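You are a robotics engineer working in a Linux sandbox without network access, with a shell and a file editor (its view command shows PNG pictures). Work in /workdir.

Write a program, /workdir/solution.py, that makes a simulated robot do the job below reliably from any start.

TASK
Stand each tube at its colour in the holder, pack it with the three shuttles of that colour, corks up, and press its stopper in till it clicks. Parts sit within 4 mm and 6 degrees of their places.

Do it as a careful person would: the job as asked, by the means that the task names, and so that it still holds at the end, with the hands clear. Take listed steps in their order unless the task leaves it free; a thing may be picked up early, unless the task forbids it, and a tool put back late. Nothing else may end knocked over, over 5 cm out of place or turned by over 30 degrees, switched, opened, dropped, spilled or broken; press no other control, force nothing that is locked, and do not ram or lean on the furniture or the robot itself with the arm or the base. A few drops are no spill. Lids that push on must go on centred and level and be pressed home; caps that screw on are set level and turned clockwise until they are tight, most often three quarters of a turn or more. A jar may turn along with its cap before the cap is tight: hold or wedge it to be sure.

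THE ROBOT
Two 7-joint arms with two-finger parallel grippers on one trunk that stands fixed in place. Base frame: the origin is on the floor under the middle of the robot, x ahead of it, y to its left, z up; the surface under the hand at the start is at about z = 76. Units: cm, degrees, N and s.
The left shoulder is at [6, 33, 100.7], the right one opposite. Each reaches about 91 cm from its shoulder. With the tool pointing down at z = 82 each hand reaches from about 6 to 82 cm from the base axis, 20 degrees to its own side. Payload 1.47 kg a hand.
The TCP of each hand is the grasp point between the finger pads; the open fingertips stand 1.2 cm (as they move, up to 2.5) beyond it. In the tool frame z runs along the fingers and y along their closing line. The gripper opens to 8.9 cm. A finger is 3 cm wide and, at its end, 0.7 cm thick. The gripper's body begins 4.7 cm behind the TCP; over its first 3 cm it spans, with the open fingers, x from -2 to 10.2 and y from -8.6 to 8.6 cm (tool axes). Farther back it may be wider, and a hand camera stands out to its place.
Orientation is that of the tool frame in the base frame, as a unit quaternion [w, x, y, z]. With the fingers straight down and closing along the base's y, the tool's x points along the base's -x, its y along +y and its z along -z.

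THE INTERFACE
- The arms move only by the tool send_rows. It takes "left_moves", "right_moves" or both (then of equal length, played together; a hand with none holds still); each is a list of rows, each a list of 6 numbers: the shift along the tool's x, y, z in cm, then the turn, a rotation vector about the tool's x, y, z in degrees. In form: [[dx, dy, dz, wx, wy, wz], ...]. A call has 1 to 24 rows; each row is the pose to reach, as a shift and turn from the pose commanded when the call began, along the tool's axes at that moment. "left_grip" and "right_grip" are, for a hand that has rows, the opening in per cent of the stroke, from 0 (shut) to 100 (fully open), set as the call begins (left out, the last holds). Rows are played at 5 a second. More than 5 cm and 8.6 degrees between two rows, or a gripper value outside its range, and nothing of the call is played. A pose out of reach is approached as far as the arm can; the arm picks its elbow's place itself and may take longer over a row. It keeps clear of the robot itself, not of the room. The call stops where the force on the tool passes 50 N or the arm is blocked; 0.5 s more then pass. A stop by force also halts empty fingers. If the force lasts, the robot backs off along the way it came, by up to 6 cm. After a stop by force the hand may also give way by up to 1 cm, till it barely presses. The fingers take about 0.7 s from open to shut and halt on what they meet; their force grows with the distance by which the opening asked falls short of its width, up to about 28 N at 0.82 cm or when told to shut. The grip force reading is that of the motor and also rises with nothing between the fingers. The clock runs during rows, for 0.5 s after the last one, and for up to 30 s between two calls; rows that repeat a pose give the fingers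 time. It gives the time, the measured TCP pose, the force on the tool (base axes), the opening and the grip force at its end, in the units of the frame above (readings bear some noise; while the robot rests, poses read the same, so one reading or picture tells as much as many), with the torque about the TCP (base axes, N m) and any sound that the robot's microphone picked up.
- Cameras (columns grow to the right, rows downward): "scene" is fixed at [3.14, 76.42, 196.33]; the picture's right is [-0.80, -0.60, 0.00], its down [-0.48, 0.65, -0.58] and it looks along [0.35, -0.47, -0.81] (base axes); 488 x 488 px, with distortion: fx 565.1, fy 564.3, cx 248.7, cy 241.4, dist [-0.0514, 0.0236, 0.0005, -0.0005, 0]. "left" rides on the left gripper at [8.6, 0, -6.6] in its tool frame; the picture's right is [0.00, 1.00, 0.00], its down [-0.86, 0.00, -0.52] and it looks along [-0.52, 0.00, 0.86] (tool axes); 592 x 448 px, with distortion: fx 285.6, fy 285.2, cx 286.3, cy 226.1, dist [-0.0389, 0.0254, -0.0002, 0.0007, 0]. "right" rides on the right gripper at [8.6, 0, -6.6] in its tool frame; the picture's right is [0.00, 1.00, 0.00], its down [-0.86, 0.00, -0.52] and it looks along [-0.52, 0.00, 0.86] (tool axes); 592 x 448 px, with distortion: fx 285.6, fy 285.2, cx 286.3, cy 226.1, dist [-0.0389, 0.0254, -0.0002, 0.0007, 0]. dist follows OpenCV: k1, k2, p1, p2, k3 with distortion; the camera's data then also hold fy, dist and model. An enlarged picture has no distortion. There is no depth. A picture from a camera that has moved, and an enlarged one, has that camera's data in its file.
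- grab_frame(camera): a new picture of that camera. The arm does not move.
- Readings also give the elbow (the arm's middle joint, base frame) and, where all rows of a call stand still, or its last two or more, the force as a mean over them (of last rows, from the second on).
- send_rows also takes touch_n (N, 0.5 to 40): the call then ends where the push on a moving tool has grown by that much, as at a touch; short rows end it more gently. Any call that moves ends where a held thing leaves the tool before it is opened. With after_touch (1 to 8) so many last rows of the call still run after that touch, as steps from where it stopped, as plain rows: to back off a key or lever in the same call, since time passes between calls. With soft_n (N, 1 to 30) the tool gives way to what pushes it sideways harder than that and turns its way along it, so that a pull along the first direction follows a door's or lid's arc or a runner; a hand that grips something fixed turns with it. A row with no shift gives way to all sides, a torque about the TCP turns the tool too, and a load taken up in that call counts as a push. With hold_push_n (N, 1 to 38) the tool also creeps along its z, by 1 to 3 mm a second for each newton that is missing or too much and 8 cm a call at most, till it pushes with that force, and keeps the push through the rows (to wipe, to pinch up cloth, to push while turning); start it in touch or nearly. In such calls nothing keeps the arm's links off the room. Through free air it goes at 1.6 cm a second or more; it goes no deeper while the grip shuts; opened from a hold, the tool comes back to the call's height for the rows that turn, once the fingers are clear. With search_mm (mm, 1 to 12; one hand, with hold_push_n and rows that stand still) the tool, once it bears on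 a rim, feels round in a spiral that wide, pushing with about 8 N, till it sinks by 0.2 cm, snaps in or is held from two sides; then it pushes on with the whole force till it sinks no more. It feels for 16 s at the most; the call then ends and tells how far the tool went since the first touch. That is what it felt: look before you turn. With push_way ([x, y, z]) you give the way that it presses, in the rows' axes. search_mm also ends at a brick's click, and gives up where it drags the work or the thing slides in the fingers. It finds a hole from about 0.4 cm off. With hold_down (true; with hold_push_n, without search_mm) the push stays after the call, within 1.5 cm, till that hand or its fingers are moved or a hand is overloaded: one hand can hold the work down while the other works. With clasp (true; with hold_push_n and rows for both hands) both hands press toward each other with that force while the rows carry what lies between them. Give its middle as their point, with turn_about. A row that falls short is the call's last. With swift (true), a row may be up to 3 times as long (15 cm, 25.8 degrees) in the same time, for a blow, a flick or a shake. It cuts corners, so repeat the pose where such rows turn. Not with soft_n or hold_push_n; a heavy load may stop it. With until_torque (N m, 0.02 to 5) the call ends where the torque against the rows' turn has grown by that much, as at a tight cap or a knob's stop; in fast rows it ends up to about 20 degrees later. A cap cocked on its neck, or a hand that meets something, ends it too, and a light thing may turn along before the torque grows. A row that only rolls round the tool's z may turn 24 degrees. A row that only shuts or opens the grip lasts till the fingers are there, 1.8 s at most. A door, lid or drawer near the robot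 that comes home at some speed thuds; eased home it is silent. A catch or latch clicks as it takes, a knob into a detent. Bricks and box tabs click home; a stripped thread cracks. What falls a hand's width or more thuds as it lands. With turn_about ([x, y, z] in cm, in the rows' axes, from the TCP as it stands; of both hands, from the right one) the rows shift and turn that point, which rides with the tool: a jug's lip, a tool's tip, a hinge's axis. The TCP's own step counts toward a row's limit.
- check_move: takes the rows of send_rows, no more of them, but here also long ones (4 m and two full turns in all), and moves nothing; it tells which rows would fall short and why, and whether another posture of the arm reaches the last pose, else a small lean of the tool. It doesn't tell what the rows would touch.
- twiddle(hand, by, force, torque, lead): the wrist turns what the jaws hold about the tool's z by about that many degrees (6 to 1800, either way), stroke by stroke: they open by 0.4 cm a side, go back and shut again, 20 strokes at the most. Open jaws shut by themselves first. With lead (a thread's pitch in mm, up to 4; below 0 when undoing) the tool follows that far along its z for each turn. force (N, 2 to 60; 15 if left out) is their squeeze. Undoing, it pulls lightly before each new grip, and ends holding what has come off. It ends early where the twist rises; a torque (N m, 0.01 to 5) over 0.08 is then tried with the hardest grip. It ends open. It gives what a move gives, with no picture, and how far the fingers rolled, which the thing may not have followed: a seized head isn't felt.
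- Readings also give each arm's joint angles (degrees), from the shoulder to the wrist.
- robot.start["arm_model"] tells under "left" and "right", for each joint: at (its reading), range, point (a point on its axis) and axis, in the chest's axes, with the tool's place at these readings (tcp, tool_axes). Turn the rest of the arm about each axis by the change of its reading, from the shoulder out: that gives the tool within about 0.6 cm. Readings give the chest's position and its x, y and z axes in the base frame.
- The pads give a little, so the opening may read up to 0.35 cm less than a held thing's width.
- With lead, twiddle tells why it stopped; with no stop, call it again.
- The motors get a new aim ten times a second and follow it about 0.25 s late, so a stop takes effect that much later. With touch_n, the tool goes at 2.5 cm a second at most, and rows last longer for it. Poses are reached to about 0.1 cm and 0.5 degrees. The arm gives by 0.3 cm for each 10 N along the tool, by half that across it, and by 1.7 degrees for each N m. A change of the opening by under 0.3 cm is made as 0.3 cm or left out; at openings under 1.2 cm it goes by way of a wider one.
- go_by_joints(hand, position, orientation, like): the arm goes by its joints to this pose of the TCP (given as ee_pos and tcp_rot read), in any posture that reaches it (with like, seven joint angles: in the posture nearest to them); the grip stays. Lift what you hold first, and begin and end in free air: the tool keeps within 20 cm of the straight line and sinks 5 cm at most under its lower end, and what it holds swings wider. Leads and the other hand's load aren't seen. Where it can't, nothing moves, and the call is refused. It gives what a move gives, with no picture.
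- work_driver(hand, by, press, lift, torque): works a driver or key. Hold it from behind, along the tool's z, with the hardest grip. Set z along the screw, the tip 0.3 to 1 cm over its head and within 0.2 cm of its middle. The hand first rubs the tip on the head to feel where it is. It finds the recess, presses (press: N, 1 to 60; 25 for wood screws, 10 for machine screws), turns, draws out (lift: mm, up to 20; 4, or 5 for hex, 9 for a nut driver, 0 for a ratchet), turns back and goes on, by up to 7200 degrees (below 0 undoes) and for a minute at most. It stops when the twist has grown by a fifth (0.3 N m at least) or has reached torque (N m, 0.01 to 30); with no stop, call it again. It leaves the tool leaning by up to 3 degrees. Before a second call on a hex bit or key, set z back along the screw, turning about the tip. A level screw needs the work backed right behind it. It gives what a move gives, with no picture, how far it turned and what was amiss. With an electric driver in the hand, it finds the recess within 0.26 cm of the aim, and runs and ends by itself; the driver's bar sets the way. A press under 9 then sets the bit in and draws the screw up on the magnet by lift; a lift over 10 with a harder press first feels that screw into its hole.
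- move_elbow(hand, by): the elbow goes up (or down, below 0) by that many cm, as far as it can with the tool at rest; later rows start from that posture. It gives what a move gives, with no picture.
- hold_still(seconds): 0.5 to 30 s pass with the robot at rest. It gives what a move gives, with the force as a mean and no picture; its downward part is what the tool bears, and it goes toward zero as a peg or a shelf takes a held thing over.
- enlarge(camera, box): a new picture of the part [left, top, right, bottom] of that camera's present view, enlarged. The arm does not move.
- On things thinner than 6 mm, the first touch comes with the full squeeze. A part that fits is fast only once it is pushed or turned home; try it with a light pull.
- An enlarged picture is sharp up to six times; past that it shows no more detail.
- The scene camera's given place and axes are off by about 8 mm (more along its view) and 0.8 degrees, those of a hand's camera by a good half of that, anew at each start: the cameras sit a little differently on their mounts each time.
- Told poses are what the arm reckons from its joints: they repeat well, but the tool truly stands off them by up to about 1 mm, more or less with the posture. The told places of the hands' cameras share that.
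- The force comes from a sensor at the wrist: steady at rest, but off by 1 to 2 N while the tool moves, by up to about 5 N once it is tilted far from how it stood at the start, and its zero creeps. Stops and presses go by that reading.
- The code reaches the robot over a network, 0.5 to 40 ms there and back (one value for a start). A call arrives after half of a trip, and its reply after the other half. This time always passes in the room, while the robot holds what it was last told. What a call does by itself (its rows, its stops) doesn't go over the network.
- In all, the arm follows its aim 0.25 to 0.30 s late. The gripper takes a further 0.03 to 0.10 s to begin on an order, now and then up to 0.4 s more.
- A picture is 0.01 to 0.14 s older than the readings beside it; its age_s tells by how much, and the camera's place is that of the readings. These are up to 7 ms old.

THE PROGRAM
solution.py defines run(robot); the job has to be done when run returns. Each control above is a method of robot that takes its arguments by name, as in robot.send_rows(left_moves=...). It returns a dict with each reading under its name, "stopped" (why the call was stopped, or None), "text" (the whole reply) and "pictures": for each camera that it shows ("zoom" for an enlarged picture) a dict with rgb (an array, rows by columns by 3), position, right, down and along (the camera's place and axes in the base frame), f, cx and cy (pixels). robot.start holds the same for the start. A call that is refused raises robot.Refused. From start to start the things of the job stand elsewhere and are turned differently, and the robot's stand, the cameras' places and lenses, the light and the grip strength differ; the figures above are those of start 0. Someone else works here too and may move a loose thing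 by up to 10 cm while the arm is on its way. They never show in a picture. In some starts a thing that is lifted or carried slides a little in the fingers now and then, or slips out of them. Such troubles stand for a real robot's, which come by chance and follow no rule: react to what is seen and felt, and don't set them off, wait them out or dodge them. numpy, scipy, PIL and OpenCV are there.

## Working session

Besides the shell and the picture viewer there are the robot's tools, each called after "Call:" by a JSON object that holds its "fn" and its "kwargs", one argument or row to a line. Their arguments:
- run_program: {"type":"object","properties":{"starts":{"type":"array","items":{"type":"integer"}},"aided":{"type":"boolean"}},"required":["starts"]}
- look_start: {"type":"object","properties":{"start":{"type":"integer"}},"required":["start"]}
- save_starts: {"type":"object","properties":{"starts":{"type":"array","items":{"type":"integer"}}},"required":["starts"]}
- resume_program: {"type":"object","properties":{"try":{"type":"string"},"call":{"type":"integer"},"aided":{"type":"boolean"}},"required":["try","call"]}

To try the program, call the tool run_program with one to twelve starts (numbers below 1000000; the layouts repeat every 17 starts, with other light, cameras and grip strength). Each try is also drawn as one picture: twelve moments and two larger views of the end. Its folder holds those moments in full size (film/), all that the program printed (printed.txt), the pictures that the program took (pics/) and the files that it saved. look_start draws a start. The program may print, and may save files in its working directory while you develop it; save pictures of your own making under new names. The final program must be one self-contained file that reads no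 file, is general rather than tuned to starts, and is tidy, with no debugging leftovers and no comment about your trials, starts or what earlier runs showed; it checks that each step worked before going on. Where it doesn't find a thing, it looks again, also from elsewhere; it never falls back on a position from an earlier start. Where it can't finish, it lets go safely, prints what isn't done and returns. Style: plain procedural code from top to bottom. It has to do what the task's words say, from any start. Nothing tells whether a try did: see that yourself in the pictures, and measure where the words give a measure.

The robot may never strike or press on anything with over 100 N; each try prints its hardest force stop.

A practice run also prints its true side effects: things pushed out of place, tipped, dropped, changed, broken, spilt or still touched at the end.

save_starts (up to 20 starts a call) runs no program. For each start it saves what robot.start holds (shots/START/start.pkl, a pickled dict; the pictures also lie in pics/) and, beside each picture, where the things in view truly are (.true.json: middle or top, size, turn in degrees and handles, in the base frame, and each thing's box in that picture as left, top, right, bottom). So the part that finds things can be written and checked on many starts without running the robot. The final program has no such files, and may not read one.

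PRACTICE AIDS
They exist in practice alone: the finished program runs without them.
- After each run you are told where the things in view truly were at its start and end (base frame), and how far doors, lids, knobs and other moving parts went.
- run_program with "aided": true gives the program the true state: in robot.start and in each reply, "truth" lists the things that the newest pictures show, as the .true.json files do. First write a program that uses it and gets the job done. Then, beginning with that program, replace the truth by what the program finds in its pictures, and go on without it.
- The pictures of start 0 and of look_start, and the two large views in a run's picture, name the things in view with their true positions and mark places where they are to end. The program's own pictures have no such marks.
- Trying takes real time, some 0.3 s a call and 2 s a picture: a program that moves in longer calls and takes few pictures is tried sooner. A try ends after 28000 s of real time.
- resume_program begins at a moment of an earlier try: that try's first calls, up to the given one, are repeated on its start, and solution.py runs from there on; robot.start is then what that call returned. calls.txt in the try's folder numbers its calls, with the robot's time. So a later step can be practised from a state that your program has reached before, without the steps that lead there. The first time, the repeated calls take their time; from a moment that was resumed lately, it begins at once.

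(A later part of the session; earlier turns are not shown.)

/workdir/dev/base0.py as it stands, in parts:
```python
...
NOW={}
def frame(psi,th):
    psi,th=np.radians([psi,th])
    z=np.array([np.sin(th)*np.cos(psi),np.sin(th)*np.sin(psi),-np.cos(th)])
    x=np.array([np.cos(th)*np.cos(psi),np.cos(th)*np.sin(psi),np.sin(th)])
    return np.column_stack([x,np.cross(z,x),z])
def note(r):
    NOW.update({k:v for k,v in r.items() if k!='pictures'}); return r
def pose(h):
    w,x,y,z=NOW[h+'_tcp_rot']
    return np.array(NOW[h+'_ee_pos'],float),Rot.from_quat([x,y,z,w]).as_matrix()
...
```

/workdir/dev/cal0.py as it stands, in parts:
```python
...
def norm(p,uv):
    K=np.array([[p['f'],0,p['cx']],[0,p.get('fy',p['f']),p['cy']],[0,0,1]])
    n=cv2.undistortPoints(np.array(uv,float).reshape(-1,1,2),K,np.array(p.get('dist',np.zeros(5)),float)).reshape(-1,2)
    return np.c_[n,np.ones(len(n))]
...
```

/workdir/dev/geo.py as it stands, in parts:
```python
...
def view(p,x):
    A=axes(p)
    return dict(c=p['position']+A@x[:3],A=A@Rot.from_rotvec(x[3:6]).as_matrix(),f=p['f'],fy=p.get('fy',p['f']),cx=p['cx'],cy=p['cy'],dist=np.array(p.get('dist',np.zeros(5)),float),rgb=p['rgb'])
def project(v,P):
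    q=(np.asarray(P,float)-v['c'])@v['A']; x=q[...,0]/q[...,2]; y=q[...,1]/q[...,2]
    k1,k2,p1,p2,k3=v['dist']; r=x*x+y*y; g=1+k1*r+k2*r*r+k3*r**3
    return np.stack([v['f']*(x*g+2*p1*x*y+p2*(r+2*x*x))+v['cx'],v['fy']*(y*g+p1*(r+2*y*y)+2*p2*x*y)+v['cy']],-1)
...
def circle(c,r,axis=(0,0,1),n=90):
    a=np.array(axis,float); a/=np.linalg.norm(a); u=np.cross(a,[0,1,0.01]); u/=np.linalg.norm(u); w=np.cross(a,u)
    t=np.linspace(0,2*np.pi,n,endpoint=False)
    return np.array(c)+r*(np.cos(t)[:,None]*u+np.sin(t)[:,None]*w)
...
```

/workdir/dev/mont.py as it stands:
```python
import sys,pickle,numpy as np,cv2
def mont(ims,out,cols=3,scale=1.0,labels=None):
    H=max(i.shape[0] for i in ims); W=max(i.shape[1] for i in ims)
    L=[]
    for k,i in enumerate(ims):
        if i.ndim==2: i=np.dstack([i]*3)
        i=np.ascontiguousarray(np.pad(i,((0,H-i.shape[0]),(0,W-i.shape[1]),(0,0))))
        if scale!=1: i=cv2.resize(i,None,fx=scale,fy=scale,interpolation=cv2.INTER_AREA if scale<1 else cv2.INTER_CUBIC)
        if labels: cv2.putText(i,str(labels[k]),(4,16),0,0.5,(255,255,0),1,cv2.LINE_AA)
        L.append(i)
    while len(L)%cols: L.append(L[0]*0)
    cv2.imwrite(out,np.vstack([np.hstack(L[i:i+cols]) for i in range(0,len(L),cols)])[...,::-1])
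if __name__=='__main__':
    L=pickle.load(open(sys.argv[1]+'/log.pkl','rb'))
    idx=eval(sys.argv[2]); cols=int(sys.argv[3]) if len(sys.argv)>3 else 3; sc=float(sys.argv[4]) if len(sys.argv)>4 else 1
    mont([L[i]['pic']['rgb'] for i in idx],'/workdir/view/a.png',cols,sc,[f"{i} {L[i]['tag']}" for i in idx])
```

View /workdir/view/a.png

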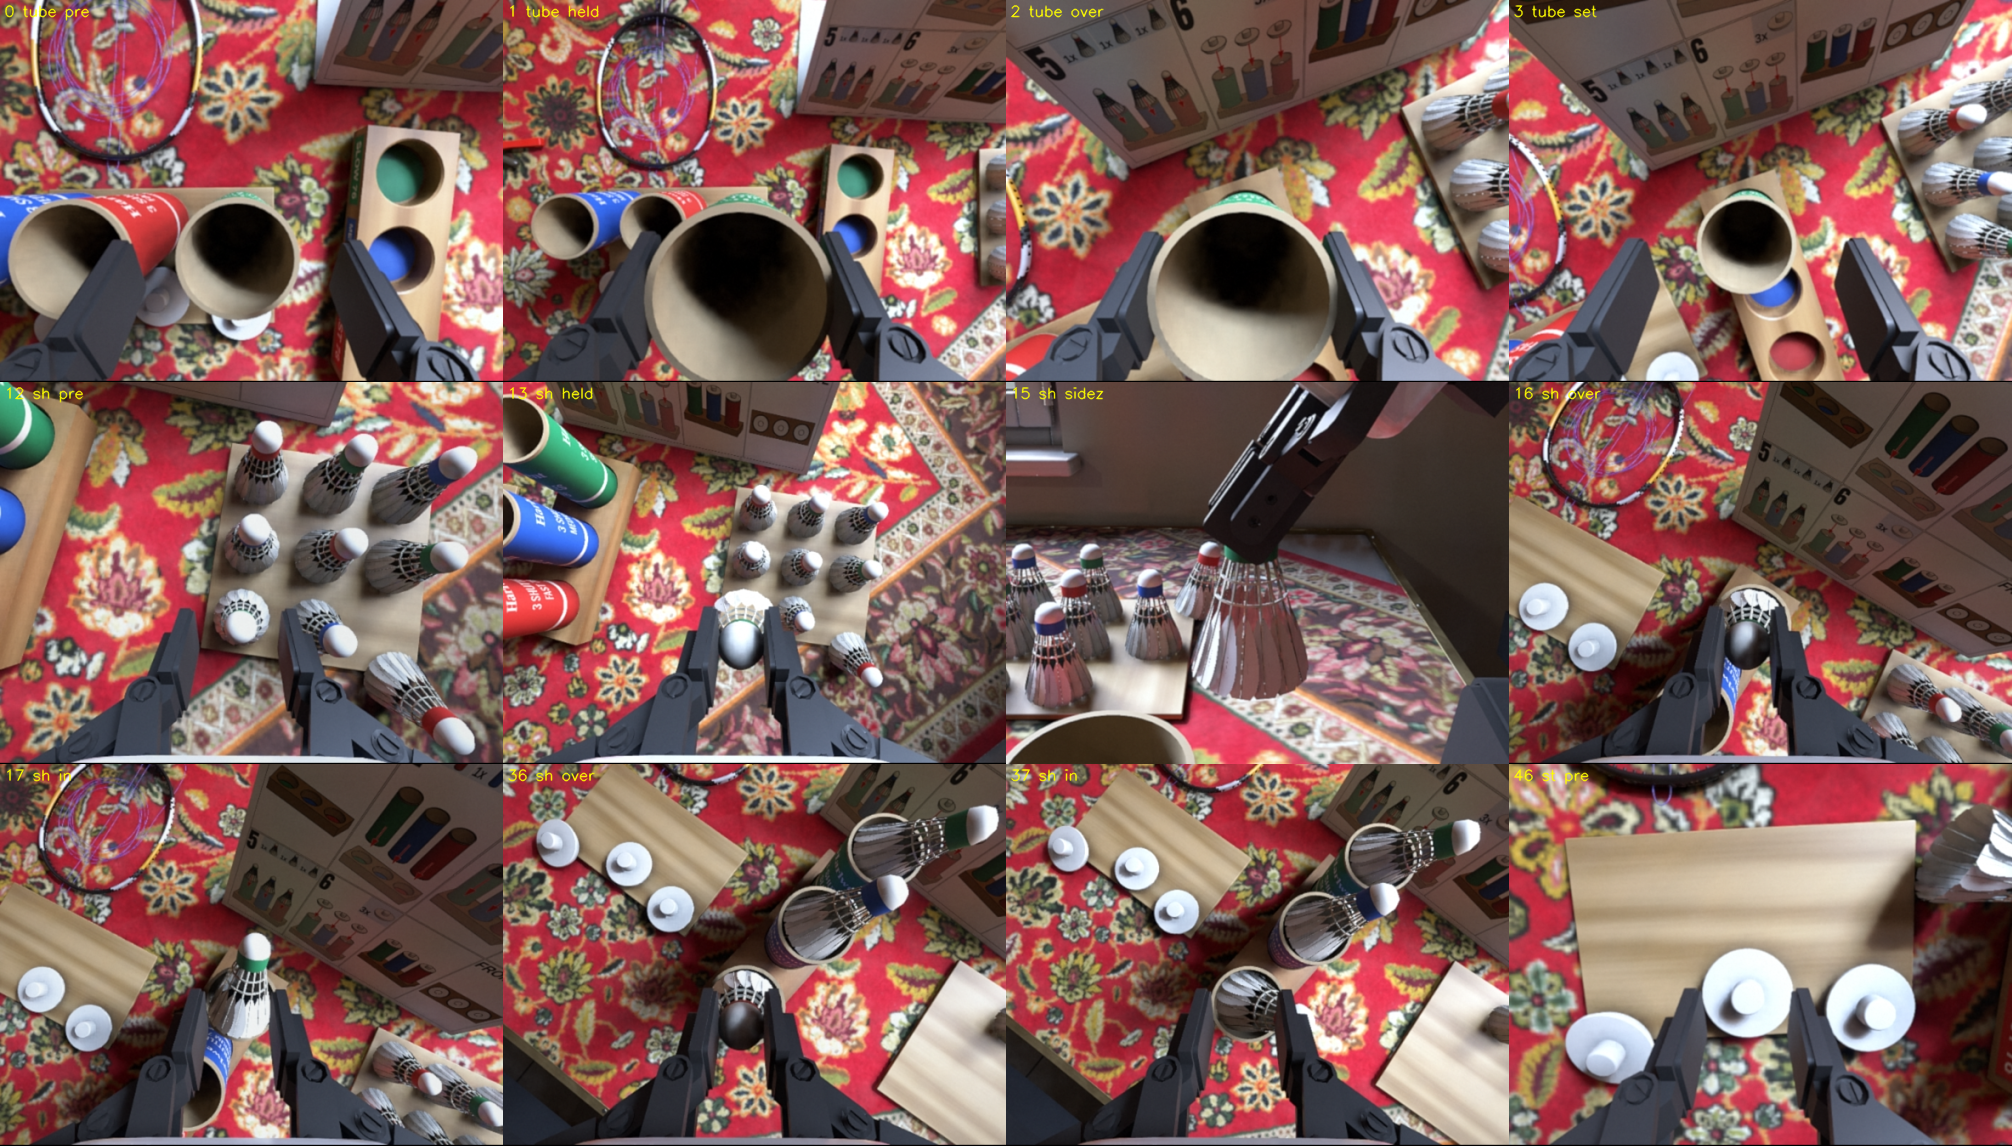

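```bash
cd /workdir/dev; cat > ex4.py <<'E'
def run(robot):
    note(robot.start)
    h='right'
    p=np.array([62,2,104.]); R=frame(30,35)
    note(robot.go_by_joints(hand='left',position=[45,35,108],orientation=[float(v) for v in np.roll(Rot.from_matrix(frame(0,20)).as_quat(),1)],like=[5,-20,0,125,0,50,0]))
    note(robot.go_by_joints(hand=h,position=list(p),orientation=[float(v) for v in np.roll(Rot.from_matrix(R).as_quat(),1)],like=[30,10,0,110,0,30,0]))
    def rep(s):
        m,M=pose(h)
        tip=m+M@R.T@np.array([0,0,-9.0])-(p+[0,0,-9.0])
        print('%-14s'%s,'t',NOW['time'],'dp',(m-p).round(2),'dr',Rot.from_matrix(M@R.T).as_rotvec(degrees=True).round(2),'tip',tip.round(2),NOW[h+'_joint angles'])
    rep('start')
    def step(d,n=1,rest=0,**kw):
        nonlocal p
        d=np.array(d,float); rows=[list(R.T@d*(i+1)/n)+[0,0,0] for i in range(n)]
        note(robot.send_rows(right_moves=rows+[rows[-1]]*rest,**kw)); p=p+d; rep(str(d))
    for k in range(3): step([0,0,0])
    for k in range(6): step([0,0,-0.3])
    for k in range(4): step([0.05,0,0])
    for k in range(4): step([-0.05,0,0])
    for k in range(3): step([0,0.1,0])
    for k in range(3): step([0,-0.1,0])
    for k in range(3): step([0,0,-0.3],3,touch_n=2)
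    for k in range(2):
        step([0,0,4],2); step([0,0,-4],2); step([0,0,0]); step([5,0,0],2); step([-5,0,0],2,rest=3); step([0,0,0])
E
cat base0.py ex4.py > ../solution.py
```

```text
(no output)
```

Call:
{"fn": "run_program", "kwargs": {
  "starts": [0,1,2,4]
}}

```text
start 0: the program ran to its end; ended at 39 s after 40 calls; force stops 0; side effects: none; picture: runs/007_start0/film.png
truly, at the start (base frame, cm): tube holder middle [54.4, 13.9, 77.8], turned 166.0 degrees; short green tube middle [58.8, 31.8, 84.4], turned -88.0 degrees; green-band shuttle middle [51.8, -11.7, 81.1], turned 86.0 degrees; green-band shuttle middle [58.6, -27.8, 81.1], turned 86.0 degrees; green-band shuttle middle [66.9, -20.5, 81.1], turned 86.0 degrees; short blue tube middle [58.1, 54.5, 84.4], turned 178.0 degrees; blue-band shuttle middle [51.3, -19.5, 81.1], turned 86.0 degrees; blue-band shuttle middle [59.6, -12.2, 81.1], turned 86.0 degrees; blue-band shuttle middle [66.6, -30.1, 81.1], turned 99.0 degrees; short red tube middle [58.5, 41.3, 84.4], turned -88.0 degrees; red-band shuttle middle [46.0, -30.1, 80.8], turned 112.0 degrees; red-band shuttle middle [59.1, -20.0, 81.1], turned 86.0 degrees; red-band shuttle middle [67.4, -12.7, 81.1], turned 86.0 degrees; white tube stopper middle [46.1, 55.5, 77.9], turned 176.0 degrees; white tube stopper middle [49.8, 41.0, 78.0], turned 92.0 degrees; white tube stopper middle [47.0, 28.3, 78.0], turned -107.0 degrees
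truly, at the end (base frame, cm): tube holder middle [54.4, 13.9, 77.8], turned 166.0 degrees; short green tube middle [58.8, 31.8, 84.4], turned -88.0 degrees; green-band shuttle middle [51.8, -11.7, 81.1], turned 86.0 degrees; green-band shuttle middle [58.6, -27.8, 81.1], turned 86.0 degrees; green-band shuttle middle [66.9, -20.5, 81.1], turned 86.0 degrees; short blue tube middle [58.1, 54.5, 84.4], turned 178.0 degrees; blue-band shuttle middle [51.3, -19.5, 81.1], turned 86.0 degrees; blue-band shuttle middle [59.6, -12.2, 81.1], turned 86.0 degrees; blue-band shuttle middle [66.6, -30.1, 81.1], turned 99.0 degrees; short red tube middle [58.5, 41.3, 84.4], turned -88.0 degrees; red-band shuttle middle [46.0, -30.1, 80.8], turned 112.0 degrees; red-band shuttle middle [59.1, -20.0, 81.1], turned 86.0 degrees; red-band shuttle middle [67.4, -12.7, 81.1], turned 86.0 degrees; white tube stopper middle [46.1, 55.5, 77.9], turned 176.0 degrees; white tube stopper middle [49.8, 41.0, 78.0], turned 92.0 degrees; white tube stopper middle [47.0, 28.3, 78.0], turned -107.0 degrees
  -0.04  0.16] tip [ 0.07  0.04 -0.05] [33.8, 13.9, -1.6, 105.2, -2.1, 25.8, 3.8]
[ 0.  -0.1  0. ] t 22.8 dp [-0.03  0.02 -0.05] dr [ 0.1  -0.04  0.16] tip [-0.02  0.04 -0.05] [33.8, 13.7, -1.6, 105.5, -2.1, 25.7, 3.8]
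[ 0.  -0.1  0. ] t 23.5 dp [ 0.05  0.05 -0.05] dr [ 0.1  -0.04  0.16] tip [ 0.06  0.07 -0.05] [33.7, 13.7, -1.6, 105.4, -2.0, 25.7, 3.6]
[ 0.  -0.1  0. ] t 24.2 dp [ 0.02 -0.01 -0.04] dr [ 0.1  -0.04  0.16] tip [ 0.03  0.01 -0.04] [33.6, 13.6, -1.5, 105.7, -1.8, 25.6, 3.4]
[ 0.   0.  -0.3] t 25.4 dp [0.03 0.01 0.01] dr [ 0.1  -0.04  0.16] tip [0.04 0.03 0.01] [33.6, 13.7, -1.5, 105.9, -1.9, 25.3, 3.4]
[ 0.   0.  -0.3] t 26.5 dp [ 0.05  0.   -0.03] dr [ 0.1  -0.04  0.16] tip [ 0.06  0.02 -0.03] [33.6, 14.0, -1.5, 106.1, -1.9, 24.8, 3.5]
[ 0.   0.  -0.3] t 27.7 dp [ 0.05  0.01 -0.09] dr [ 0.1  -0.04  0.16] tip [ 0.06  0.03 -0.09] [33.5, 14.2, -1.5, 106.4, -1.9, 24.3, 3.5]
[0. 0. 4.]     t 28.6 dp [ 0.02 -0.03 -0.04] dr [ 0.1  -0.04  0.16] tip [ 0.03 -0.01 -0.04] [33.3, 12.1, -1.2, 102.5, -1.8, 30.4, 3.2]
[ 0.  0. -4.]  t 29.6 dp [ 0.01 -0.03  0.04] dr [ 0.14 -0.18  0.18] tip [ 0.04 -0.01  0.04] [33.2, 14.0, -1.2, 106.5, -2.1, 24.3, 3.6]
[0. 0. 0.]     t 30.3 dp [ 0.01 -0.03 -0.  ] dr [ 0.1  -0.04  0.16] tip [ 0.02 -0.01  0.  ] [33.2, 14.0, -1.2, 106.5, -2.1, 24.4, 3.6]
[5. 0. 0.]     t 31.2 dp [0.1  0.04 0.01] dr [0.04 0.06 0.28] tip [0.09 0.05 0.01] [29.9, 22.3, -0.2, 94.7, 0.8, 27.9, -1.0]
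[-5.  0.  0.]  t 32.8 dp [ 0.06  0.   -0.05] dr [ 0.1  -0.04  0.16] tip [ 0.07  0.02 -0.05] [33.0, 14.1, -0.9, 106.5, -2.2, 24.3, 3.7]
[0. 0. 0.]     t 33.5 dp [ 0.06  0.   -0.05] dr [ 0.1  -0.04  0.16] tip [ 0.07  0.02 -0.05] [33.0, 14.1, -0.9, 106.4, -2.2, 24.3, 3.7]
[0. 0. 4.]     t 34.5 dp [0.02 0.01 0.08] dr [ 0.14 -0.18  0.18] tip [0.05 0.03 0.08] [32.8, 12.0, -0.6, 102.4, -2.0, 30.5, 3.4]
[ 0.  0. -4.]  t 35.4 dp [ 0.01  0.05 -0.04] dr [ 0.08 -0.08  0.3 ] tip [ 0.02  0.06 -0.04] [32.7, 14.1, -0.6, 106.4, -2.4, 24.4, 3.9]
[0. 0. 0.]     t 36.1 dp [ 0.01  0.05 -0.02] dr [ 0.08 -0.08  0.3 ] tip [ 0.02  0.06 -0.02] [32.7, 14.1, -0.6, 106.4, -2.4, 24.4, 3.9]
[5. 0. 0.]     t 37.2 dp [-0.02  0.06 -0.  ] dr [ 0.08 -0.08  0.3 ] tip [-0.01  0.07  0.  ] [29.5, 22.2, 0.3, 94.9, 0.3, 27.8, -0.6]
[-5.  0.  0.]  t 38.7 dp [ 0.05  0.01 -0.06] dr [ 0.08 -0.08  0.3 ] tip [ 0.06  0.02 -0.06] [32.4, 14.2, -0.4, 106.4, -2.5, 24.3, 3.9]
[0. 0. 0.]     t 39.5 dp [ 0.05  0.01 -0.06] dr [ 0.08 -0.08  0.3 ] tip [ 0.06  0.02 -0.06] [32.5, 14.2, -0.4, 106.4, -2.5, 24.3, 3.9]

start 1: the program ran to its end; ended at 39 s after 40 calls; force stops 0; side effects: none; picture: runs/007_start1/film.png
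truly, at the start (base frame, cm): tube holder middle [59.1, 1.7, 77.8], turned 168.0 degrees; short green tube middle [63.8, 28.4, 84.4], turned -88.0 degrees; green-band shuttle middle [55.2, -14.3, 81.1], turned 6.0 degrees; green-band shuttle middle [64.6, -32.4, 81.1], turned 93.0 degrees; green-band shuttle middle [72.0, -24.2, 81.1], turned 93.0 degrees; short blue tube middle [63.1, 47.4, 84.4], turned -88.0 degrees; blue-band shuttle middle [56.5, -28.1, 81.1], turned 4.0 degrees; blue-band shuttle middle [63.6, -13.1, 81.1], turned 3.0 degrees; blue-band shuttle middle [73.3, -37.5, 80.9], turned 63.0 degrees; short red tube middle [63.4, 37.9, 84.4], turned -88.0 degrees; red-band shuttle middle [53.1, -36.5, 80.8], turned 88.0 degrees; red-band shuttle middle [64.2, -24.6, 81.1], turned 93.0 degrees; red-band shuttle middle [74.4, -13.5, 80.9], turned 100.0 degrees; white tube stopper middle [50.8, 50.7, 78.0], turned -162.0 degrees; white tube stopper middle [54.8, 37.6, 78.0], turned 92.0 degrees; white tube stopper middle [53.7, 25.4, 78.0], turned -57.0 degrees
truly, at the end (base frame, cm): tube holder middle [59.1, 1.7, 77.8], turned 168.0 degrees; short green tube middle [63.8, 28.4, 84.4], turned -88.0 degrees; green-band shuttle middle [55.2, -14.3, 81.1], turned 6.0 degrees; green-band shuttle middle [64.6, -32.4, 81.1], turned 93.0 degrees; green-band shuttle middle [72.0, -24.2, 81.1], turned 93.0 degrees; short blue tube middle [63.1, 47.4, 84.4], turned -88.0 degrees; blue-band shuttle middle [56.5, -28.1, 81.1], turned 4.0 degrees; blue-band shuttle middle [63.6, -13.1, 81.1], turned 3.0 degrees; blue-band shuttle middle [73.3, -37.5, 80.9], turned 63.0 degrees; short red tube middle [63.4, 37.9, 84.4], turned -88.0 degrees; red-band shuttle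 middle [53.1, -36.5, 80.8], turned 88.0 degrees; red-band shuttle middle [64.2, -24.6, 81.1], turned 93.0 degrees; red-band shuttle middle [74.4, -13.5, 80.9], turned 100.0 degrees; white tube stopper middle [50.8, 50.7, 78.0], turned -162.0 degrees; white tube stopper middle [54.8, 37.6, 78.0], turned 92.0 degrees; white tube stopper middle [53.7, 25.4, 78.0], turned -57.0 degrees
0.1   0.1 ] tip [0.02 0.   0.  ] [34.4, 13.9, -2.0, 105.1, -2.5, 26.1, 4.4]
[ 0.  -0.1  0. ] t 22.7 dp [ 0.   -0.02 -0.02] dr [-0.18 -0.12 -0.04] tip [ 0.02 -0.05 -0.02] [34.2, 13.8, -2.0, 105.3, -2.4, 26.1, 4.2]
[ 0.  -0.1  0. ] t 23.4 dp [ 0.09  0.   -0.04] dr [-0.18 -0.12 -0.04] tip [ 0.11 -0.03 -0.04] [34.1, 13.8, -2.0, 105.2, -2.3, 26.1, 4.0]
[ 0.  -0.1  0. ] t 24.2 dp [ 0.    0.04 -0.01] dr [-0.18 -0.12 -0.04] tip [ 0.02  0.01 -0.01] [34.1, 13.6, -2.0, 105.5, -2.3, 26.0, 4.0]
[ 0.   0.  -0.3] t 25.3 dp [-0.01  0.04 -0.06] dr [-0.21 -0.01 -0.03] tip [-0.01  0.01 -0.06] [34.1, 13.8, -2.0, 105.7, -2.3, 25.5, 4.0]
[ 0.   0.  -0.3] t 26.5 dp [ 0.02  0.05 -0.08] dr [-0.18 -0.12 -0.04] tip [ 0.04  0.02 -0.08] [34.1, 14.1, -2.0, 106.0, -2.3, 25.1, 4.0]
[ 0.   0.  -0.3] t 27.6 dp [ 0.02  0.04 -0.04] dr [-0.21 -0.01 -0.03] tip [ 0.02  0.01 -0.04] [34.1, 14.2, -2.0, 106.2, -2.4, 24.7, 4.1]
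[0. 0. 4.]     t 28.6 dp [ 0.    0.04 -0.05] dr [-0.18 -0.12 -0.04] tip [ 0.02  0.01 -0.05] [33.9, 12.2, -1.7, 102.3, -2.2, 30.7, 3.8]
[ 0.  0. -4.]  t 29.5 dp [0.04 0.05 0.07] dr [-0.18 -0.12 -0.04] tip [0.06 0.02 0.07] [33.7, 14.2, -1.6, 106.2, -2.5, 24.7, 4.2]
[0. 0. 0.]     t 30.2 dp [ 0.03  0.02 -0.05] dr [-0.18 -0.12 -0.04] tip [ 0.05 -0.01 -0.05] [33.7, 14.2, -1.6, 106.3, -2.5, 24.6, 4.1]
[5. 0. 0.]     t 31.2 dp [0.02 0.05 0.04] dr [-0.14  0.01  0.11] tip [0.02 0.03 0.04] [30.4, 22.3, -0.6, 94.6, 0.4, 28.2, -0.5]
[-5.  0.  0.]  t 32.7 dp [ 0.02 -0.02 -0.03] dr [-0.18 -0.12 -0.04] tip [ 0.04 -0.05 -0.03] [33.5, 14.1, -1.4, 106.4, -2.6, 24.6, 4.2]
[0. 0. 0.]     t 33.5 dp [ 0.02 -0.02 -0.04] dr [-0.18 -0.12 -0.04] tip [ 0.04 -0.05 -0.04] [33.5, 14.1, -1.4, 106.4, -2.6, 24.6, 4.2]
[0. 0. 4.]     t 34.4 dp [ 0.06 -0.02 -0.01] dr [-0.21 -0.01 -0.03] tip [ 0.06 -0.05 -0.01] [33.2, 12.2, -1.1, 102.1, -2.3, 30.8, 3.8]
[ 0.  0. -4.]  t 35.4 dp [ 0.06  0.02 -0.05] dr [-0.18 -0.12 -0.04] tip [ 0.08 -0.01 -0.05] [33.2, 14.3, -1.1, 106.2, -2.8, 24.6, 4.3]
[0. 0. 0.]     t 36.1 dp [ 0.06  0.02 -0.01] dr [-0.18 -0.12 -0.04] tip [ 0.08 -0.01 -0.01] [33.2, 14.2, -1.1, 106.2, -2.8, 24.7, 4.3]
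[5. 0. 0.]     t 37.1 dp [0.01 0.02 0.03] dr [-0.24 -0.02  0.07] tip [ 0.01 -0.02  0.03] [29.9, 22.3, 0.0, 94.7, 0.1, 28.1, -0.4]
[-5.  0.  0.]  t 38.6 dp [ 0.05 -0.01 -0.01] dr [-0.18 -0.12 -0.04] tip [ 0.07 -0.04 -0.01] [32.9, 14.1, -0.8, 106.3, -2.8, 24.6, 4.3]
[0. 0. 0.]     t 39.4 dp [ 0.06 -0.02 -0.02] dr [-0.18 -0.12 -0.04] tip [ 0.08 -0.05 -0.02] [32.9, 14.1, -0.8, 106.3, -2.8, 24.7, 4.3]

start 2: the program ran to its end; ended at 40 s after 40 calls; force stops 0; side effects: none; picture: runs/007_start2/film.png
truly, at the start (base frame, cm): tube holder middle [65.9, -0.8, 77.8], turned 85.0 degrees; short green tube middle [68.1, 22.2, 84.4], turned -90.0 degrees; green-band shuttle middle [60.2, -21.7, 81.1], turned 90.0 degrees; green-band shuttle middle [68.0, -37.3, 81.1], turned 90.0 degrees; green-band shuttle middle [75.8, -29.5, 81.1], turned 90.0 degrees; short blue tube middle [68.3, 41.2, 84.4], turned -90.0 degrees; blue-band shuttle middle [60.2, -29.5, 81.1], turned 90.0 degrees; blue-band shuttle middle [68.0, -21.7, 81.1], turned 90.0 degrees; blue-band shuttle middle [79.8, -39.5, 80.9], turned -157.0 degrees; short red tube middle [68.2, 31.7, 84.4], turned -90.0 degrees; red-band shuttle middle [60.2, -37.3, 81.1], turned 90.0 degrees; red-band shuttle middle [68.0, -29.5, 81.1], turned 90.0 degrees; red-band shuttle middle [75.8, -21.7, 81.1], turned 90.0 degrees; white tube stopper middle [58.6, 45.9, 77.9], turned -17.0 degrees; white tube stopper middle [59.5, 31.7, 78.0], turned 90.0 degrees; white tube stopper middle [55.6, 20.7, 78.0], turned -64.0 degrees
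truly, at the end (base frame, cm): tube holder middle [65.9, -0.8, 77.8], turned 85.0 degrees; short green tube middle [68.1, 22.2, 84.4], turned -90.0 degrees; green-band shuttle middle [60.2, -21.7, 81.1], turned 90.0 degrees; green-band shuttle middle [68.0, -37.3, 81.1], turned 90.0 degrees; green-band shuttle middle [75.8, -29.5, 81.1], turned 90.0 degrees; short blue tube middle [68.3, 41.2, 84.4], turned -90.0 degrees; blue-band shuttle middle [60.2, -29.5, 81.1], turned 90.0 degrees; blue-band shuttle middle [68.0, -21.7, 81.1], turned 90.0 degrees; blue-band shuttle middle [79.8, -39.5, 80.9], turned -157.0 degrees; short red tube middle [68.2, 31.7, 84.4], turned -90.0 degrees; red-band shuttle middle [60.2, -37.3, 81.1], turned 90.0 degrees; red-band shuttle middle [68.0, -29.5, 81.1], turned 90.0 degrees; red-band shuttle middle [75.8, -21.7, 81.1], turned 90.0 degrees; white tube stopper middle [58.6, 45.9, 77.9], turned -17.0 degrees; white tube stopper middle [59.5, 31.7, 78.0], turned 90.0 degrees; white tube stopper middle [55.6, 20.7, 78.0], turned -64.0 degrees
[ 0.06 -0.05 -0.08] tip [ 0.04  0.01 -0.04] [33.5, 13.9, -1.2, 105.2, -2.6, 25.8, 4.5]
[ 0.  -0.1  0. ] t 23.1 dp [ 0.06  0.02 -0.05] dr [ 0.06 -0.05 -0.08] tip [ 0.07  0.03 -0.05] [33.4, 13.8, -1.1, 105.3, -2.5, 25.8, 4.3]
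[ 0.  -0.1  0. ] t 23.9 dp [ 0.01 -0.03 -0.02] dr [ 0.09 -0.16 -0.09] tip [ 0.03 -0.02 -0.02] [33.3, 13.6, -1.1, 105.6, -2.4, 25.7, 4.2]
[ 0.  -0.1  0. ] t 24.6 dp [ 0.04 -0.02 -0.04] dr [ 0.06 -0.05 -0.08] tip [ 0.05 -0.01 -0.04] [33.2, 13.6, -1.1, 105.7, -2.3, 25.7, 4.0]
[ 0.   0.  -0.3] t 25.8 dp [ 0.04 -0.03 -0.02] dr [ 0.06 -0.05 -0.08] tip [ 0.05 -0.02 -0.02] [33.2, 13.7, -1.1, 106.0, -2.3, 25.3, 4.0]
[ 0.   0.  -0.3] t 26.9 dp [ 0.02 -0.01  0.01] dr [ 0.06 -0.05 -0.08] tip [ 0.03 -0.    0.01] [33.2, 13.9, -1.1, 106.2, -2.4, 24.8, 4.1]
[ 0.   0.  -0.3] t 28.1 dp [ 0.05 -0.03 -0.03] dr [ 0.06 -0.05 -0.08] tip [ 0.06 -0.02 -0.03] [33.2, 14.1, -1.1, 106.5, -2.4, 24.4, 4.1]
[0. 0. 4.]     t 29.0 dp [0.01 0.04 0.01] dr [ 0.06 -0.05 -0.08] tip [0.02 0.05 0.01] [33.0, 12.1, -0.8, 102.4, -2.3, 30.4, 4.0]
[ 0.  0. -4.]  t 30.0 dp [0.03 0.02 0.04] dr [ 0.09 -0.16 -0.09] tip [0.05 0.03 0.04] [32.9, 14.1, -0.8, 106.4, -2.6, 24.4, 4.3]
[0. 0. 0.]     t 30.8 dp [ 0.01  0.03 -0.04] dr [ 0.06 -0.05 -0.08] tip [ 0.02  0.04 -0.04] [32.9, 14.1, -0.8, 106.4, -2.6, 24.4, 4.3]
[5. 0. 0.]     t 31.7 dp [ 0.08  0.02 -0.01] dr [ 0.14 -0.03  0.06] tip [ 0.09  0.04 -0.01] [29.6, 22.3, 0.2, 94.8, 0.2, 27.9, -0.3]
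[-5.  0.  0.]  t 33.3 dp [-0.03  0.05  0.01] dr [ 0.06 -0.05 -0.08] tip [-0.02  0.06  0.01] [32.7, 14.0, -0.6, 106.5, -2.8, 24.4, 4.4]
[0. 0. 0.]     t 34.0 dp [-0.02  0.05 -0.  ] dr [ 0.06 -0.05 -0.08] tip [-0.01  0.06  0.  ] [32.7, 14.0, -0.6, 106.5, -2.8, 24.4, 4.4]
[0. 0. 4.]     t 35.0 dp [0.01 0.04 0.03] dr [ 0.06 -0.05 -0.08] tip [0.02 0.05 0.03] [32.5, 12.1, -0.3, 102.3, -2.5, 30.5, 4.1]
[ 0.  0. -4.]  t 35.9 dp [ 0.03 -0.02 -0.04] dr [ 0.03 -0.06  0.02] tip [ 0.04 -0.02 -0.04] [32.4, 14.1, -0.3, 106.5, -2.9, 24.3, 4.4]
[0. 0. 0.]     t 36.7 dp [ 0.02 -0.03 -0.04] dr [ 0.06 -0.05 -0.08] tip [ 0.03 -0.02 -0.04] [32.4, 14.0, -0.3, 106.6, -2.9, 24.3, 4.4]
[5. 0. 0.]     t 37.7 dp [0.03 0.02 0.04] dr [ 0.14 -0.03  0.06] tip [0.04 0.04 0.04] [29.2, 22.2, 0.7, 94.8, -0.2, 27.9, -0.1]
[-5.  0.  0.]  t 39.2 dp [ 0.    0.05 -0.03] dr [ 0.06 -0.05 -0.08] tip [ 0.01  0.06 -0.03] [32.2, 14.1, 0.0, 106.4, -3.0, 24.4, 4.6]
[0. 0. 0.]     t 40.0 dp [ 0.    0.05 -0.04] dr [ 0.06 -0.05 -0.08] tip [ 0.01  0.06 -0.04] [32.2, 14.1, 0.0, 106.4, -3.0, 24.4, 4.6]

start 4: the program ran to its end; ended at 40 s after 40 calls; force stops 0; side effects: none; picture: runs/007_start4/film.png
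truly, at the start (base frame, cm): tube holder middle [52.8, 1.4, 77.8], turned 163.0 degrees; short green tube middle [59.7, 21.1, 84.4], turned -87.0 degrees; green-band shuttle middle [46.1, -20.0, 80.9], turned 131.0 degrees; green-band shuttle middle [58.9, -37.2, 81.1], turned 88.0 degrees; green-band shuttle middle [66.9, -29.6, 81.1], turned 88.0 degrees; short blue tube middle [58.7, 40.1, 84.4], turned -87.0 degrees; blue-band shuttle middle [50.6, -32.8, 81.1], turned 5.0 degrees; blue-band shuttle middle [59.4, -21.6, 81.1], turned 88.0 degrees; blue-band shuttle middle [66.7, -37.4, 81.1], turned 88.0 degrees; short red tube middle [59.2, 30.6, 84.4], turned -87.0 degrees; red-band shuttle middle [49.0, -41.6, 80.9], turned -14.0 degrees; red-band shuttle middle [59.1, -29.4, 81.1], turned 88.0 degrees; red-band shuttle middle [68.5, -21.8, 81.1], turned 175.0 degrees; white tube stopper middle [45.6, 41.2, 78.0], turned -83.0 degrees; white tube stopper middle [50.5, 30.2, 78.0], turned 93.0 degrees; white tube stopper middle [48.0, 18.5, 78.0], turned 37.0 degrees
truly, at the end (base frame, cm): tube holder middle [52.8, 1.4, 77.8], turned 163.0 degrees; short green tube middle [59.7, 21.1, 84.4], turned -87.0 degrees; green-band shuttle middle [46.1, -20.0, 80.9], turned 131.0 degrees; green-band shuttle middle [58.9, -37.2, 81.1], turned 88.0 degrees; green-band shuttle middle [66.9, -29.6, 81.1], turned 88.0 degrees; short blue tube middle [58.7, 40.1, 84.4], turned -87.0 degrees; blue-band shuttle middle [50.6, -32.8, 81.1], turned 5.0 degrees; blue-band shuttle middle [59.4, -21.6, 81.1], turned 88.0 degrees; blue-band shuttle middle [66.7, -37.4, 81.1], turned 88.0 degrees; short red tube middle [59.2, 30.6, 84.4], turned -87.0 degrees; red-band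 shuttle middle [49.0, -41.6, 80.9], turned -14.0 degrees; red-band shuttle middle [59.1, -29.4, 81.1], turned 88.0 degrees; red-band shuttle middle [68.5, -21.8, 81.1], turned 175.0 degrees; white tube stopper middle [45.6, 41.2, 78.0], turned -83.0 degrees; white tube stopper middle [50.5, 30.2, 78.0], turned 93.0 degrees; white tube stopper middle [48.0, 18.5, 78.0], turned 37.0 degrees
  0.01  0.11] tip [ 0.02 -0.05 -0.03] [34.9, 13.9, -2.7, 105.1, -2.0, 26.2, 4.0]
[ 0.  -0.1  0. ] t 23.3 dp [ 0.03  0.07 -0.02] dr [-0.14  0.01  0.11] tip [ 0.03  0.05 -0.02] [34.9, 13.9, -2.7, 105.1, -2.0, 26.2, 4.0]
[ 0.  -0.1  0. ] t 24.1 dp [-0.01  0.02 -0.01] dr [-0.14  0.01  0.11] tip [-0.01 -0.   -0.01] [34.8, 13.7, -2.6, 105.3, -1.9, 26.1, 3.8]
[ 0.  -0.1  0. ] t 24.9 dp [ 0.06  0.05 -0.03] dr [-0.14  0.01  0.11] tip [ 0.06  0.03 -0.03] [34.6, 13.7, -2.6, 105.3, -1.8, 26.1, 3.6]
[ 0.   0.  -0.3] t 26.0 dp [ 0.04  0.06 -0.  ] dr [-0.14  0.01  0.11] tip [0.04 0.04 0.  ] [34.6, 13.9, -2.6, 105.6, -1.8, 25.7, 3.6]
[ 0.   0.  -0.3] t 27.2 dp [ 0.06  0.04 -0.04] dr [-0.14  0.01  0.11] tip [ 0.06  0.02 -0.04] [34.6, 14.1, -2.6, 105.9, -1.9, 25.2, 3.6]
[ 0.   0.  -0.3] t 28.4 dp [0.08 0.04 0.01] dr [-0.14  0.01  0.11] tip [0.08 0.02 0.01] [34.6, 14.2, -2.6, 106.1, -1.9, 24.8, 3.7]
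[0. 0. 4.]     t 29.3 dp [-0.01 -0.01 -0.02] dr [-0.14  0.01  0.11] tip [-0.01 -0.03 -0.02] [34.4, 12.1, -2.3, 102.3, -1.8, 30.8, 3.5]
[ 0.  0. -4.]  t 30.3 dp [-0.02  0.06  0.07] dr [-0.18 -0.12 -0.04] tip [-0.    0.03  0.07] [34.3, 14.1, -2.2, 106.3, -2.1, 24.7, 3.9]
[0. 0. 0.]     t 31.1 dp [-0.02  0.02 -0.  ] dr [-0.24 -0.02  0.07] tip [-0.02 -0.02  0.  ] [34.3, 14.1, -2.3, 106.3, -2.1, 24.7, 3.8]
[5. 0. 0.]     t 32.1 dp [0.07 0.05 0.05] dr [-0.1   0.02 -0.  ] tip [0.07 0.03 0.05] [30.9, 22.4, -1.2, 94.5, 1.0, 28.3, -0.9]
[-5.  0.  0.]  t 33.6 dp [ 0.06  0.03 -0.04] dr [-0.24 -0.02  0.07] tip [ 0.06 -0.01 -0.04] [34.0, 14.3, -2.0, 106.1, -2.2, 24.8, 3.9]
[0. 0. 0.]     t 34.4 dp [ 0.07  0.03 -0.03] dr [-0.24 -0.02  0.07] tip [ 0.07 -0.01 -0.03] [34.0, 14.3, -2.0, 106.1, -2.2, 24.8, 3.9]
[0. 0. 4.]     t 35.4 dp [ 0.05 -0.01 -0.04] dr [-0.27  0.08  0.08] tip [ 0.04 -0.05 -0.04] [33.8, 12.2, -1.7, 102.1, -2.0, 30.9, 3.6]
[ 0.  0. -4.]  t 36.4 dp [ 0.07  0.   -0.02] dr [-0.21 -0.01 -0.03] tip [ 0.07 -0.03 -0.02] [33.7, 14.2, -1.6, 106.2, -2.3, 24.7, 4.0]
[0. 0. 0.]     t 37.1 dp [ 0.03 -0.02  0.01] dr [-0.24 -0.02  0.07] tip [ 0.03 -0.06  0.01] [33.7, 14.1, -1.6, 106.3, -2.3, 24.8, 4.0]
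[5. 0. 0.]     t 38.1 dp [ 0.02  0.   -0.  ] dr [-0.17  0.11  0.11] tip [ 0.   -0.03  0.  ] [30.4, 22.3, -0.6, 94.7, 0.6, 28.2, -0.7]
[-5.  0.  0.]  t 39.7 dp [0.05 0.01 0.02] dr [-0.21 -0.01 -0.03] tip [ 0.05 -0.02  0.02] [33.5, 14.2, -1.4, 106.1, -2.5, 24.8, 4.1]
[0. 0. 0.]     t 40.4 dp [0.05 0.01 0.03] dr [-0.14  0.01  0.11] tip [ 0.05 -0.01  0.03] [33.5, 14.2, -1.4, 106.1, -2.5, 24.8, 4.1]
```

```bash
cd /workdir; ls -la --time-style=full-iso runs/*/printed.txt; cat runs/*_start0/printed.txt
```

```text
-rw-r--r-- 1 agent agent  8237 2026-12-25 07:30:17.103609852 +0000 runs/002_start3/printed.txt
-rw-r--r-- 1 agent agent  7331 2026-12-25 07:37:25.594313752 +0000 runs/004_start3/printed.txt
-rw-r--r-- 1 agent agent   378 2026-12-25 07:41:30.602324086 +0000 runs/005_start3/printed.txt
-rw-r--r-- 1 agent agent 23400 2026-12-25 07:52:57.258353048 +0000 runs/006_start3/printed.txt
-rw-r--r-- 1 agent agent  5289 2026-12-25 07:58:11.767067314 +0000 runs/007_start0/printed.txt
-rw-r--r-- 1 agent agent  5292 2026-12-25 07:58:08.555561837 +0000 runs/007_start1/printed.txt
-rw-r--r-- 1 agent agent  5278 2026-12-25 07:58:07.058366115 +0000 runs/007_start2/printed.txt
-rw-r--r-- 1 agent agent  5290 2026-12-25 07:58:13.084503826 +0000 runs/007_start4/printed.txt
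start          t 7.2 dp [-0.02 -0.02 -0.02] dr [ 0.1  -0.04  0.16] tip [-0.01 -0.   -0.02] [33.6, 12.6, -1.6, 104.0, -1.7, 28.4, 3.3]
[0. 0. 0.]     t 8.0 dp [-0.02  0.01 -0.02] dr [ 0.1  -0.04  0.16] tip [-0.01  0.03 -0.02] [33.7, 12.6, -1.6, 103.9, -1.7, 28.4, 3.3]
[0. 0. 0.]     t 8.7 dp [-0.02  0.01 -0.01] dr [ 0.1  -0.04  0.16] tip [-0.01  0.03 -0.01] [33.7, 12.6, -1.6, 103.9, -1.7, 28.4, 3.3]
[0. 0. 0.]     t 9.4 dp [-0.02  0.01 -0.01] dr [ 0.1  -0.04  0.16] tip [-0.01  0.03 -0.01] [33.7, 12.6, -1.6, 103.9, -1.7, 28.4, 3.3]
[ 0.   0.  -0.3] t 10.2 dp [-0.01 -0.01 -0.05] dr [ 0.1  -0.04  0.16] tip [-0.    0.01 -0.05] [33.7, 12.8, -1.6, 104.2, -1.7, 27.9, 3.3]
[ 0.   0.  -0.3] t 10.9 dp [ 0.   -0.03 -0.04] dr [ 0.1  -0.04  0.16] tip [ 0.01 -0.01 -0.04] [33.7, 12.9, -1.6, 104.5, -1.8, 27.5, 3.3]
[ 0.   0.  -0.3] t 11.7 dp [-0.02 -0.01 -0.04] dr [ 0.1  -0.04  0.16] tip [-0.01  0.01 -0.04] [33.7, 13.1, -1.6, 104.8, -1.8, 27.0, 3.4]
[ 0.   0.  -0.3] t 12.4 dp [ 0.01 -0.01 -0.02] dr [ 0.1  -0.04  0.16] tip [ 0.02  0.01 -0.02] [33.7, 13.2, -1.6, 105.1, -1.8, 26.6, 3.4]
[ 0.   0.  -0.3] t 13.2 dp [ 0.02  0.   -0.08] dr [ 0.1  -0.04  0.16] tip [ 0.03  0.02 -0.08] [33.6, 13.4, -1.6, 105.4, -1.8, 26.1, 3.4]
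[ 0.   0.  -0.3] t 13.9 dp [ 0.03 -0.02 -0.03] dr [ 0.1  -0.04  0.16] tip [ 0.04 -0.   -0.03] [33.6, 13.6, -1.6, 105.7, -1.8, 25.7, 3.4]
[0.05 0.   0.  ] t 14.6 dp [-0.02 -0.01 -0.02] dr [ 0.1  -0.04  0.16] tip [-0.01  0.01 -0.02] [33.6, 13.6, -1.6, 105.7, -1.8, 25.7, 3.4]
[0.05 0.   0.  ] t 15.4 dp [ 0.01  0.08 -0.02] dr [ 0.1  -0.04  0.16] tip [ 0.02  0.1  -0.02] [33.6, 13.8, -1.6, 105.4, -1.8, 25.8, 3.4]
[0.05 0.   0.  ] t 16.1 dp [ 0.02 -0.02 -0.02] dr [ 0.1  -0.04  0.16] tip [ 0.03 -0.   -0.02] [33.5, 13.8, -1.5, 105.4, -1.7, 25.7, 3.2]
[0.05 0.   0.  ] t 16.9 dp [-0.03 -0.01 -0.03] dr [ 0.1  -0.04  0.16] tip [-0.02  0.01 -0.03] [33.5, 13.8, -1.5, 105.4, -1.7, 25.8, 3.2]
[-0.05  0.    0.  ] t 17.6 dp [ 0.02 -0.02 -0.02] dr [ 0.1  -0.04  0.16] tip [ 0.03 -0.   -0.02] [33.5, 13.8, -1.5, 105.4, -1.7, 25.7, 3.2]
[-0.05  0.    0.  ] t 18.3 dp [ 0.07 -0.02 -0.02] dr [ 0.1  -0.04  0.16] tip [ 0.08 -0.   -0.02] [33.5, 13.8, -1.5, 105.4, -1.7, 25.7, 3.2]
[-0.05  0.    0.  ] t 19.1 dp [ 0.05  0.07 -0.03] dr [ 0.1  -0.04  0.16] tip [ 0.06  0.09 -0.03] [33.6, 13.8, -1.6, 105.4, -1.8, 25.7, 3.4]
[-0.05  0.    0.  ] t 19.8 dp [ 0.04 -0.01 -0.04] dr [ 0.1  -0.04  0.16] tip [ 0.05  0.01 -0.04] [33.6, 13.6, -1.6, 105.7, -1.8, 25.7, 3.4]
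[0.  0.1 0. ]  t 20.6 dp [ 0.04  0.03 -0.05] dr [ 0.1  -0.04  0.16] tip [ 0.05  0.05 -0.05] [33.7, 13.8, -1.6, 105.4, -2.0, 25.8, 3.6]
[0.  0.1 0. ]  t 21.3 dp [-0.04  0.02 -0.05] dr [ 0.1  -0.04  0.16] tip [-0.03  0.04 -0.05] [33.8, 13.7, -1.6, 105.4, -2.1, 25.7, 3.8]
[0.  0.1 0. ]  t 22.0 dp [ 0.06  0.02 -0.05] dr [ 0.1  -0.04  0.16] tip [ 0.07  0.04 -0.05] [33.8, 13.9, -1.6, 105.2, -2.1, 25.8, 3.8]
[ 0.  -0.1  0. ] t 22.8 dp [-0.03  0.02 -0.05] dr [ 0.1  -0.04  0.16] tip [-0.02  0.04 -0.05] [33.8, 13.7, -1.6, 105.5, -2.1, 25.7, 3.8]
[ 0.  -0.1  0. ] t 23.5 dp [ 0.05  0.05 -0.05] dr [ 0.1  -0.04  0.16] tip [ 0.06  0.07 -0.05] [33.7, 13.7, -1.6, 105.4, -2.0, 25.7, 3.6]
[ 0.  -0.1  0. ] t 24.2 dp [ 0.02 -0.01 -0.04] dr [ 0.1  -0.04  0.16] tip [ 0.03  0.01 -0.04] [33.6, 13.6, -1.5, 105.7, -1.8, 25.6, 3.4]
[ 0.   0.  -0.3] t 25.4 dp [0.03 0.01 0.01] dr [ 0.1  -0.04  0.16] tip [0.04 0.03 0.01] [33.6, 13.7, -1.5, 105.9, -1.9, 25.3, 3.4]
[ 0.   0.  -0.3] t 26.5 dp [ 0.05  0.   -0.03] dr [ 0.1  -0.04  0.16] tip [ 0.06  0.02 -0.03] [33.6, 14.0, -1.5, 106.1, -1.9, 24.8, 3.5]
[ 0.   0.  -0.3] t 27.7 dp [ 0.05  0.01 -0.09] dr [ 0.1  -0.04  0.16] tip [ 0.06  0.03 -0.09] [33.5, 14.2, -1.5, 106.4, -1.9, 24.3, 3.5]
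[0. 0. 4.]     t 28.6 dp [ 0.02 -0.03 -0.04] dr [ 0.1  -0.04  0.16] tip [ 0.03 -0.01 -0.04] [33.3, 12.1, -1.2, 102.5, -1.8, 30.4, 3.2]
[ 0.  0. -4.]  t 29.6 dp [ 0.01 -0.03  0.04] dr [ 0.14 -0.18  0.18] tip [ 0.04 -0.01  0.04] [33.2, 14.0, -1.2, 106.5, -2.1, 24.3, 3.6]
[0. 0. 0.]     t 30.3 dp [ 0.01 -0.03 -0.  ] dr [ 0.1  -0.04  0.16] tip [ 0.02 -0.01  0.  ] [33.2, 14.0, -1.2, 106.5, -2.1, 24.4, 3.6]
[5. 0. 0.]     t 31.2 dp [0.1  0.04 0.01] dr [0.04 0.06 0.28] tip [0.09 0.05 0.01] [29.9, 22.3, -0.2, 94.7, 0.8, 27.9, -1.0]
[-5.  0.  0.]  t 32.8 dp [ 0.06  0.   -0.05] dr [ 0.1  -0.04  0.16] tip [ 0.07  0.02 -0.05] [33.0, 14.1, -0.9, 106.5, -2.2, 24.3, 3.7]
[0. 0. 0.]     t 33.5 dp [ 0.06  0.   -0.05] dr [ 0.1  -0.04  0.16] tip [ 0.07  0.02 -0.05] [33.0, 14.1, -0.9, 106.4, -2.2, 24.3, 3.7]
[0. 0. 4.]     t 34.5 dp [0.02 0.01 0.08] dr [ 0.14 -0.18  0.18] tip [0.05 0.03 0.08] [32.8, 12.0, -0.6, 102.4, -2.0, 30.5, 3.4]
[ 0.  0. -4.]  t 35.4 dp [ 0.01  0.05 -0.04] dr [ 0.08 -0.08  0.3 ] tip [ 0.02  0.06 -0.04] [32.7, 14.1, -0.6, 106.4, -2.4, 24.4, 3.9]
[0. 0. 0.]     t 36.1 dp [ 0.01  0.05 -0.02] dr [ 0.08 -0.08  0.3 ] tip [ 0.02  0.06 -0.02] [32.7, 14.1, -0.6, 106.4, -2.4, 24.4, 3.9]
[5. 0. 0.]     t 37.2 dp [-0.02  0.06 -0.  ] dr [ 0.08 -0.08  0.3 ] tip [-0.01  0.07  0.  ] [29.5, 22.2, 0.3, 94.9, 0.3, 27.8, -0.6]
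[-5.  0.  0.]  t 38.7 dp [ 0.05  0.01 -0.06] dr [ 0.08 -0.08  0.3 ] tip [ 0.06  0.02 -0.06] [32.4, 14.2, -0.4, 106.4, -2.5, 24.3, 3.9]
[0. 0. 0.]     t 39.5 dp [ 0.05  0.01 -0.06] dr [ 0.08 -0.08  0.3 ] tip [ 0.06  0.02 -0.06] [32.5, 14.2, -0.4, 106.4, -2.5, 24.3, 3.9]
```

```bash
cd /workdir/dev; cat > t2.py <<'E'
from geo import *
L=pickle.load(open('../runs/006_start3/log.pkl','rb')); X=pickle.load(open('x3.pkl','rb'))
ims=[]
l=L[15]; v=view(l['pic'],X['left']); t=[t for t in l['now']['truth'] if 'shuttle' in t['name'] and t['centre'][2]>90][0]; print(t)
def side(v,c,half,lo,hi,res):
    d=c-v['c']; d[2]=0; d/=np.linalg.norm(d); e=np.cross(d,[0,0,1])
    a=np.arange(-half,half,res); b=np.arange(hi,lo,-res)
    P=c+a[None,:,None]*e+b[:,None,None]*np.array([0,0,1])
    uv=project(v,P).astype(np.float32); im=cv2.remap(v['rgb'],uv[...,0],uv[...,1],cv2.INTER_CUBIC)
    im=(255*(im/255)**0.6).astype(np.uint8)
    for x in range(-half,half+1):
        for z in range(lo,hi+1):
            cv2.circle(im,(int((x+half)/res),int((hi-z)/res)),2 if x==0 or z==0 else 1,(255,255,0),-1)
    print('elev',np.degrees(np.arctan2(v['c'][2]-c[2],np.linalg.norm((c-v['c'])[:2]))),np.linalg.norm(c-v['c']))
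    return im
ims.append(side(v,np.array([*t['centre'][:2],t['centre'][2]-4.35]),4,-1,10,0.017))
ims.append(side(v,np.array([60.4,-31.0,76.8]),4,-1,10,0.017))
l=L[53]; v=view(l['pic'],X['left']); ims.append(cv2.resize(v['rgb'][170:400,170:400],None,fx=2.8,fy=2.8,interpolation=cv2.INTER_CUBIC))
l=L[55]; v=view(l['pic'],X['left']); ims.append(cv2.resize(v['rgb'][140:370,170:400],None,fx=2.8,fy=2.8,interpolation=cv2.INTER_CUBIC))
mont(ims,'../view/a.png',4,0.8)
E
python3 t2.py
```

```text
{'name': 'green-band shuttle', 'centre': [50.3, -5.0, 95.2], 'size': [6.2, 5.9, 8.7], 'yaw': 82.0, 'tilt': 0, 'foot_top_z': [90.8, 99.5]}
elev 32.18218484081662 28.601487897013165
elev 29.768963675180533 58.97946084317761
```

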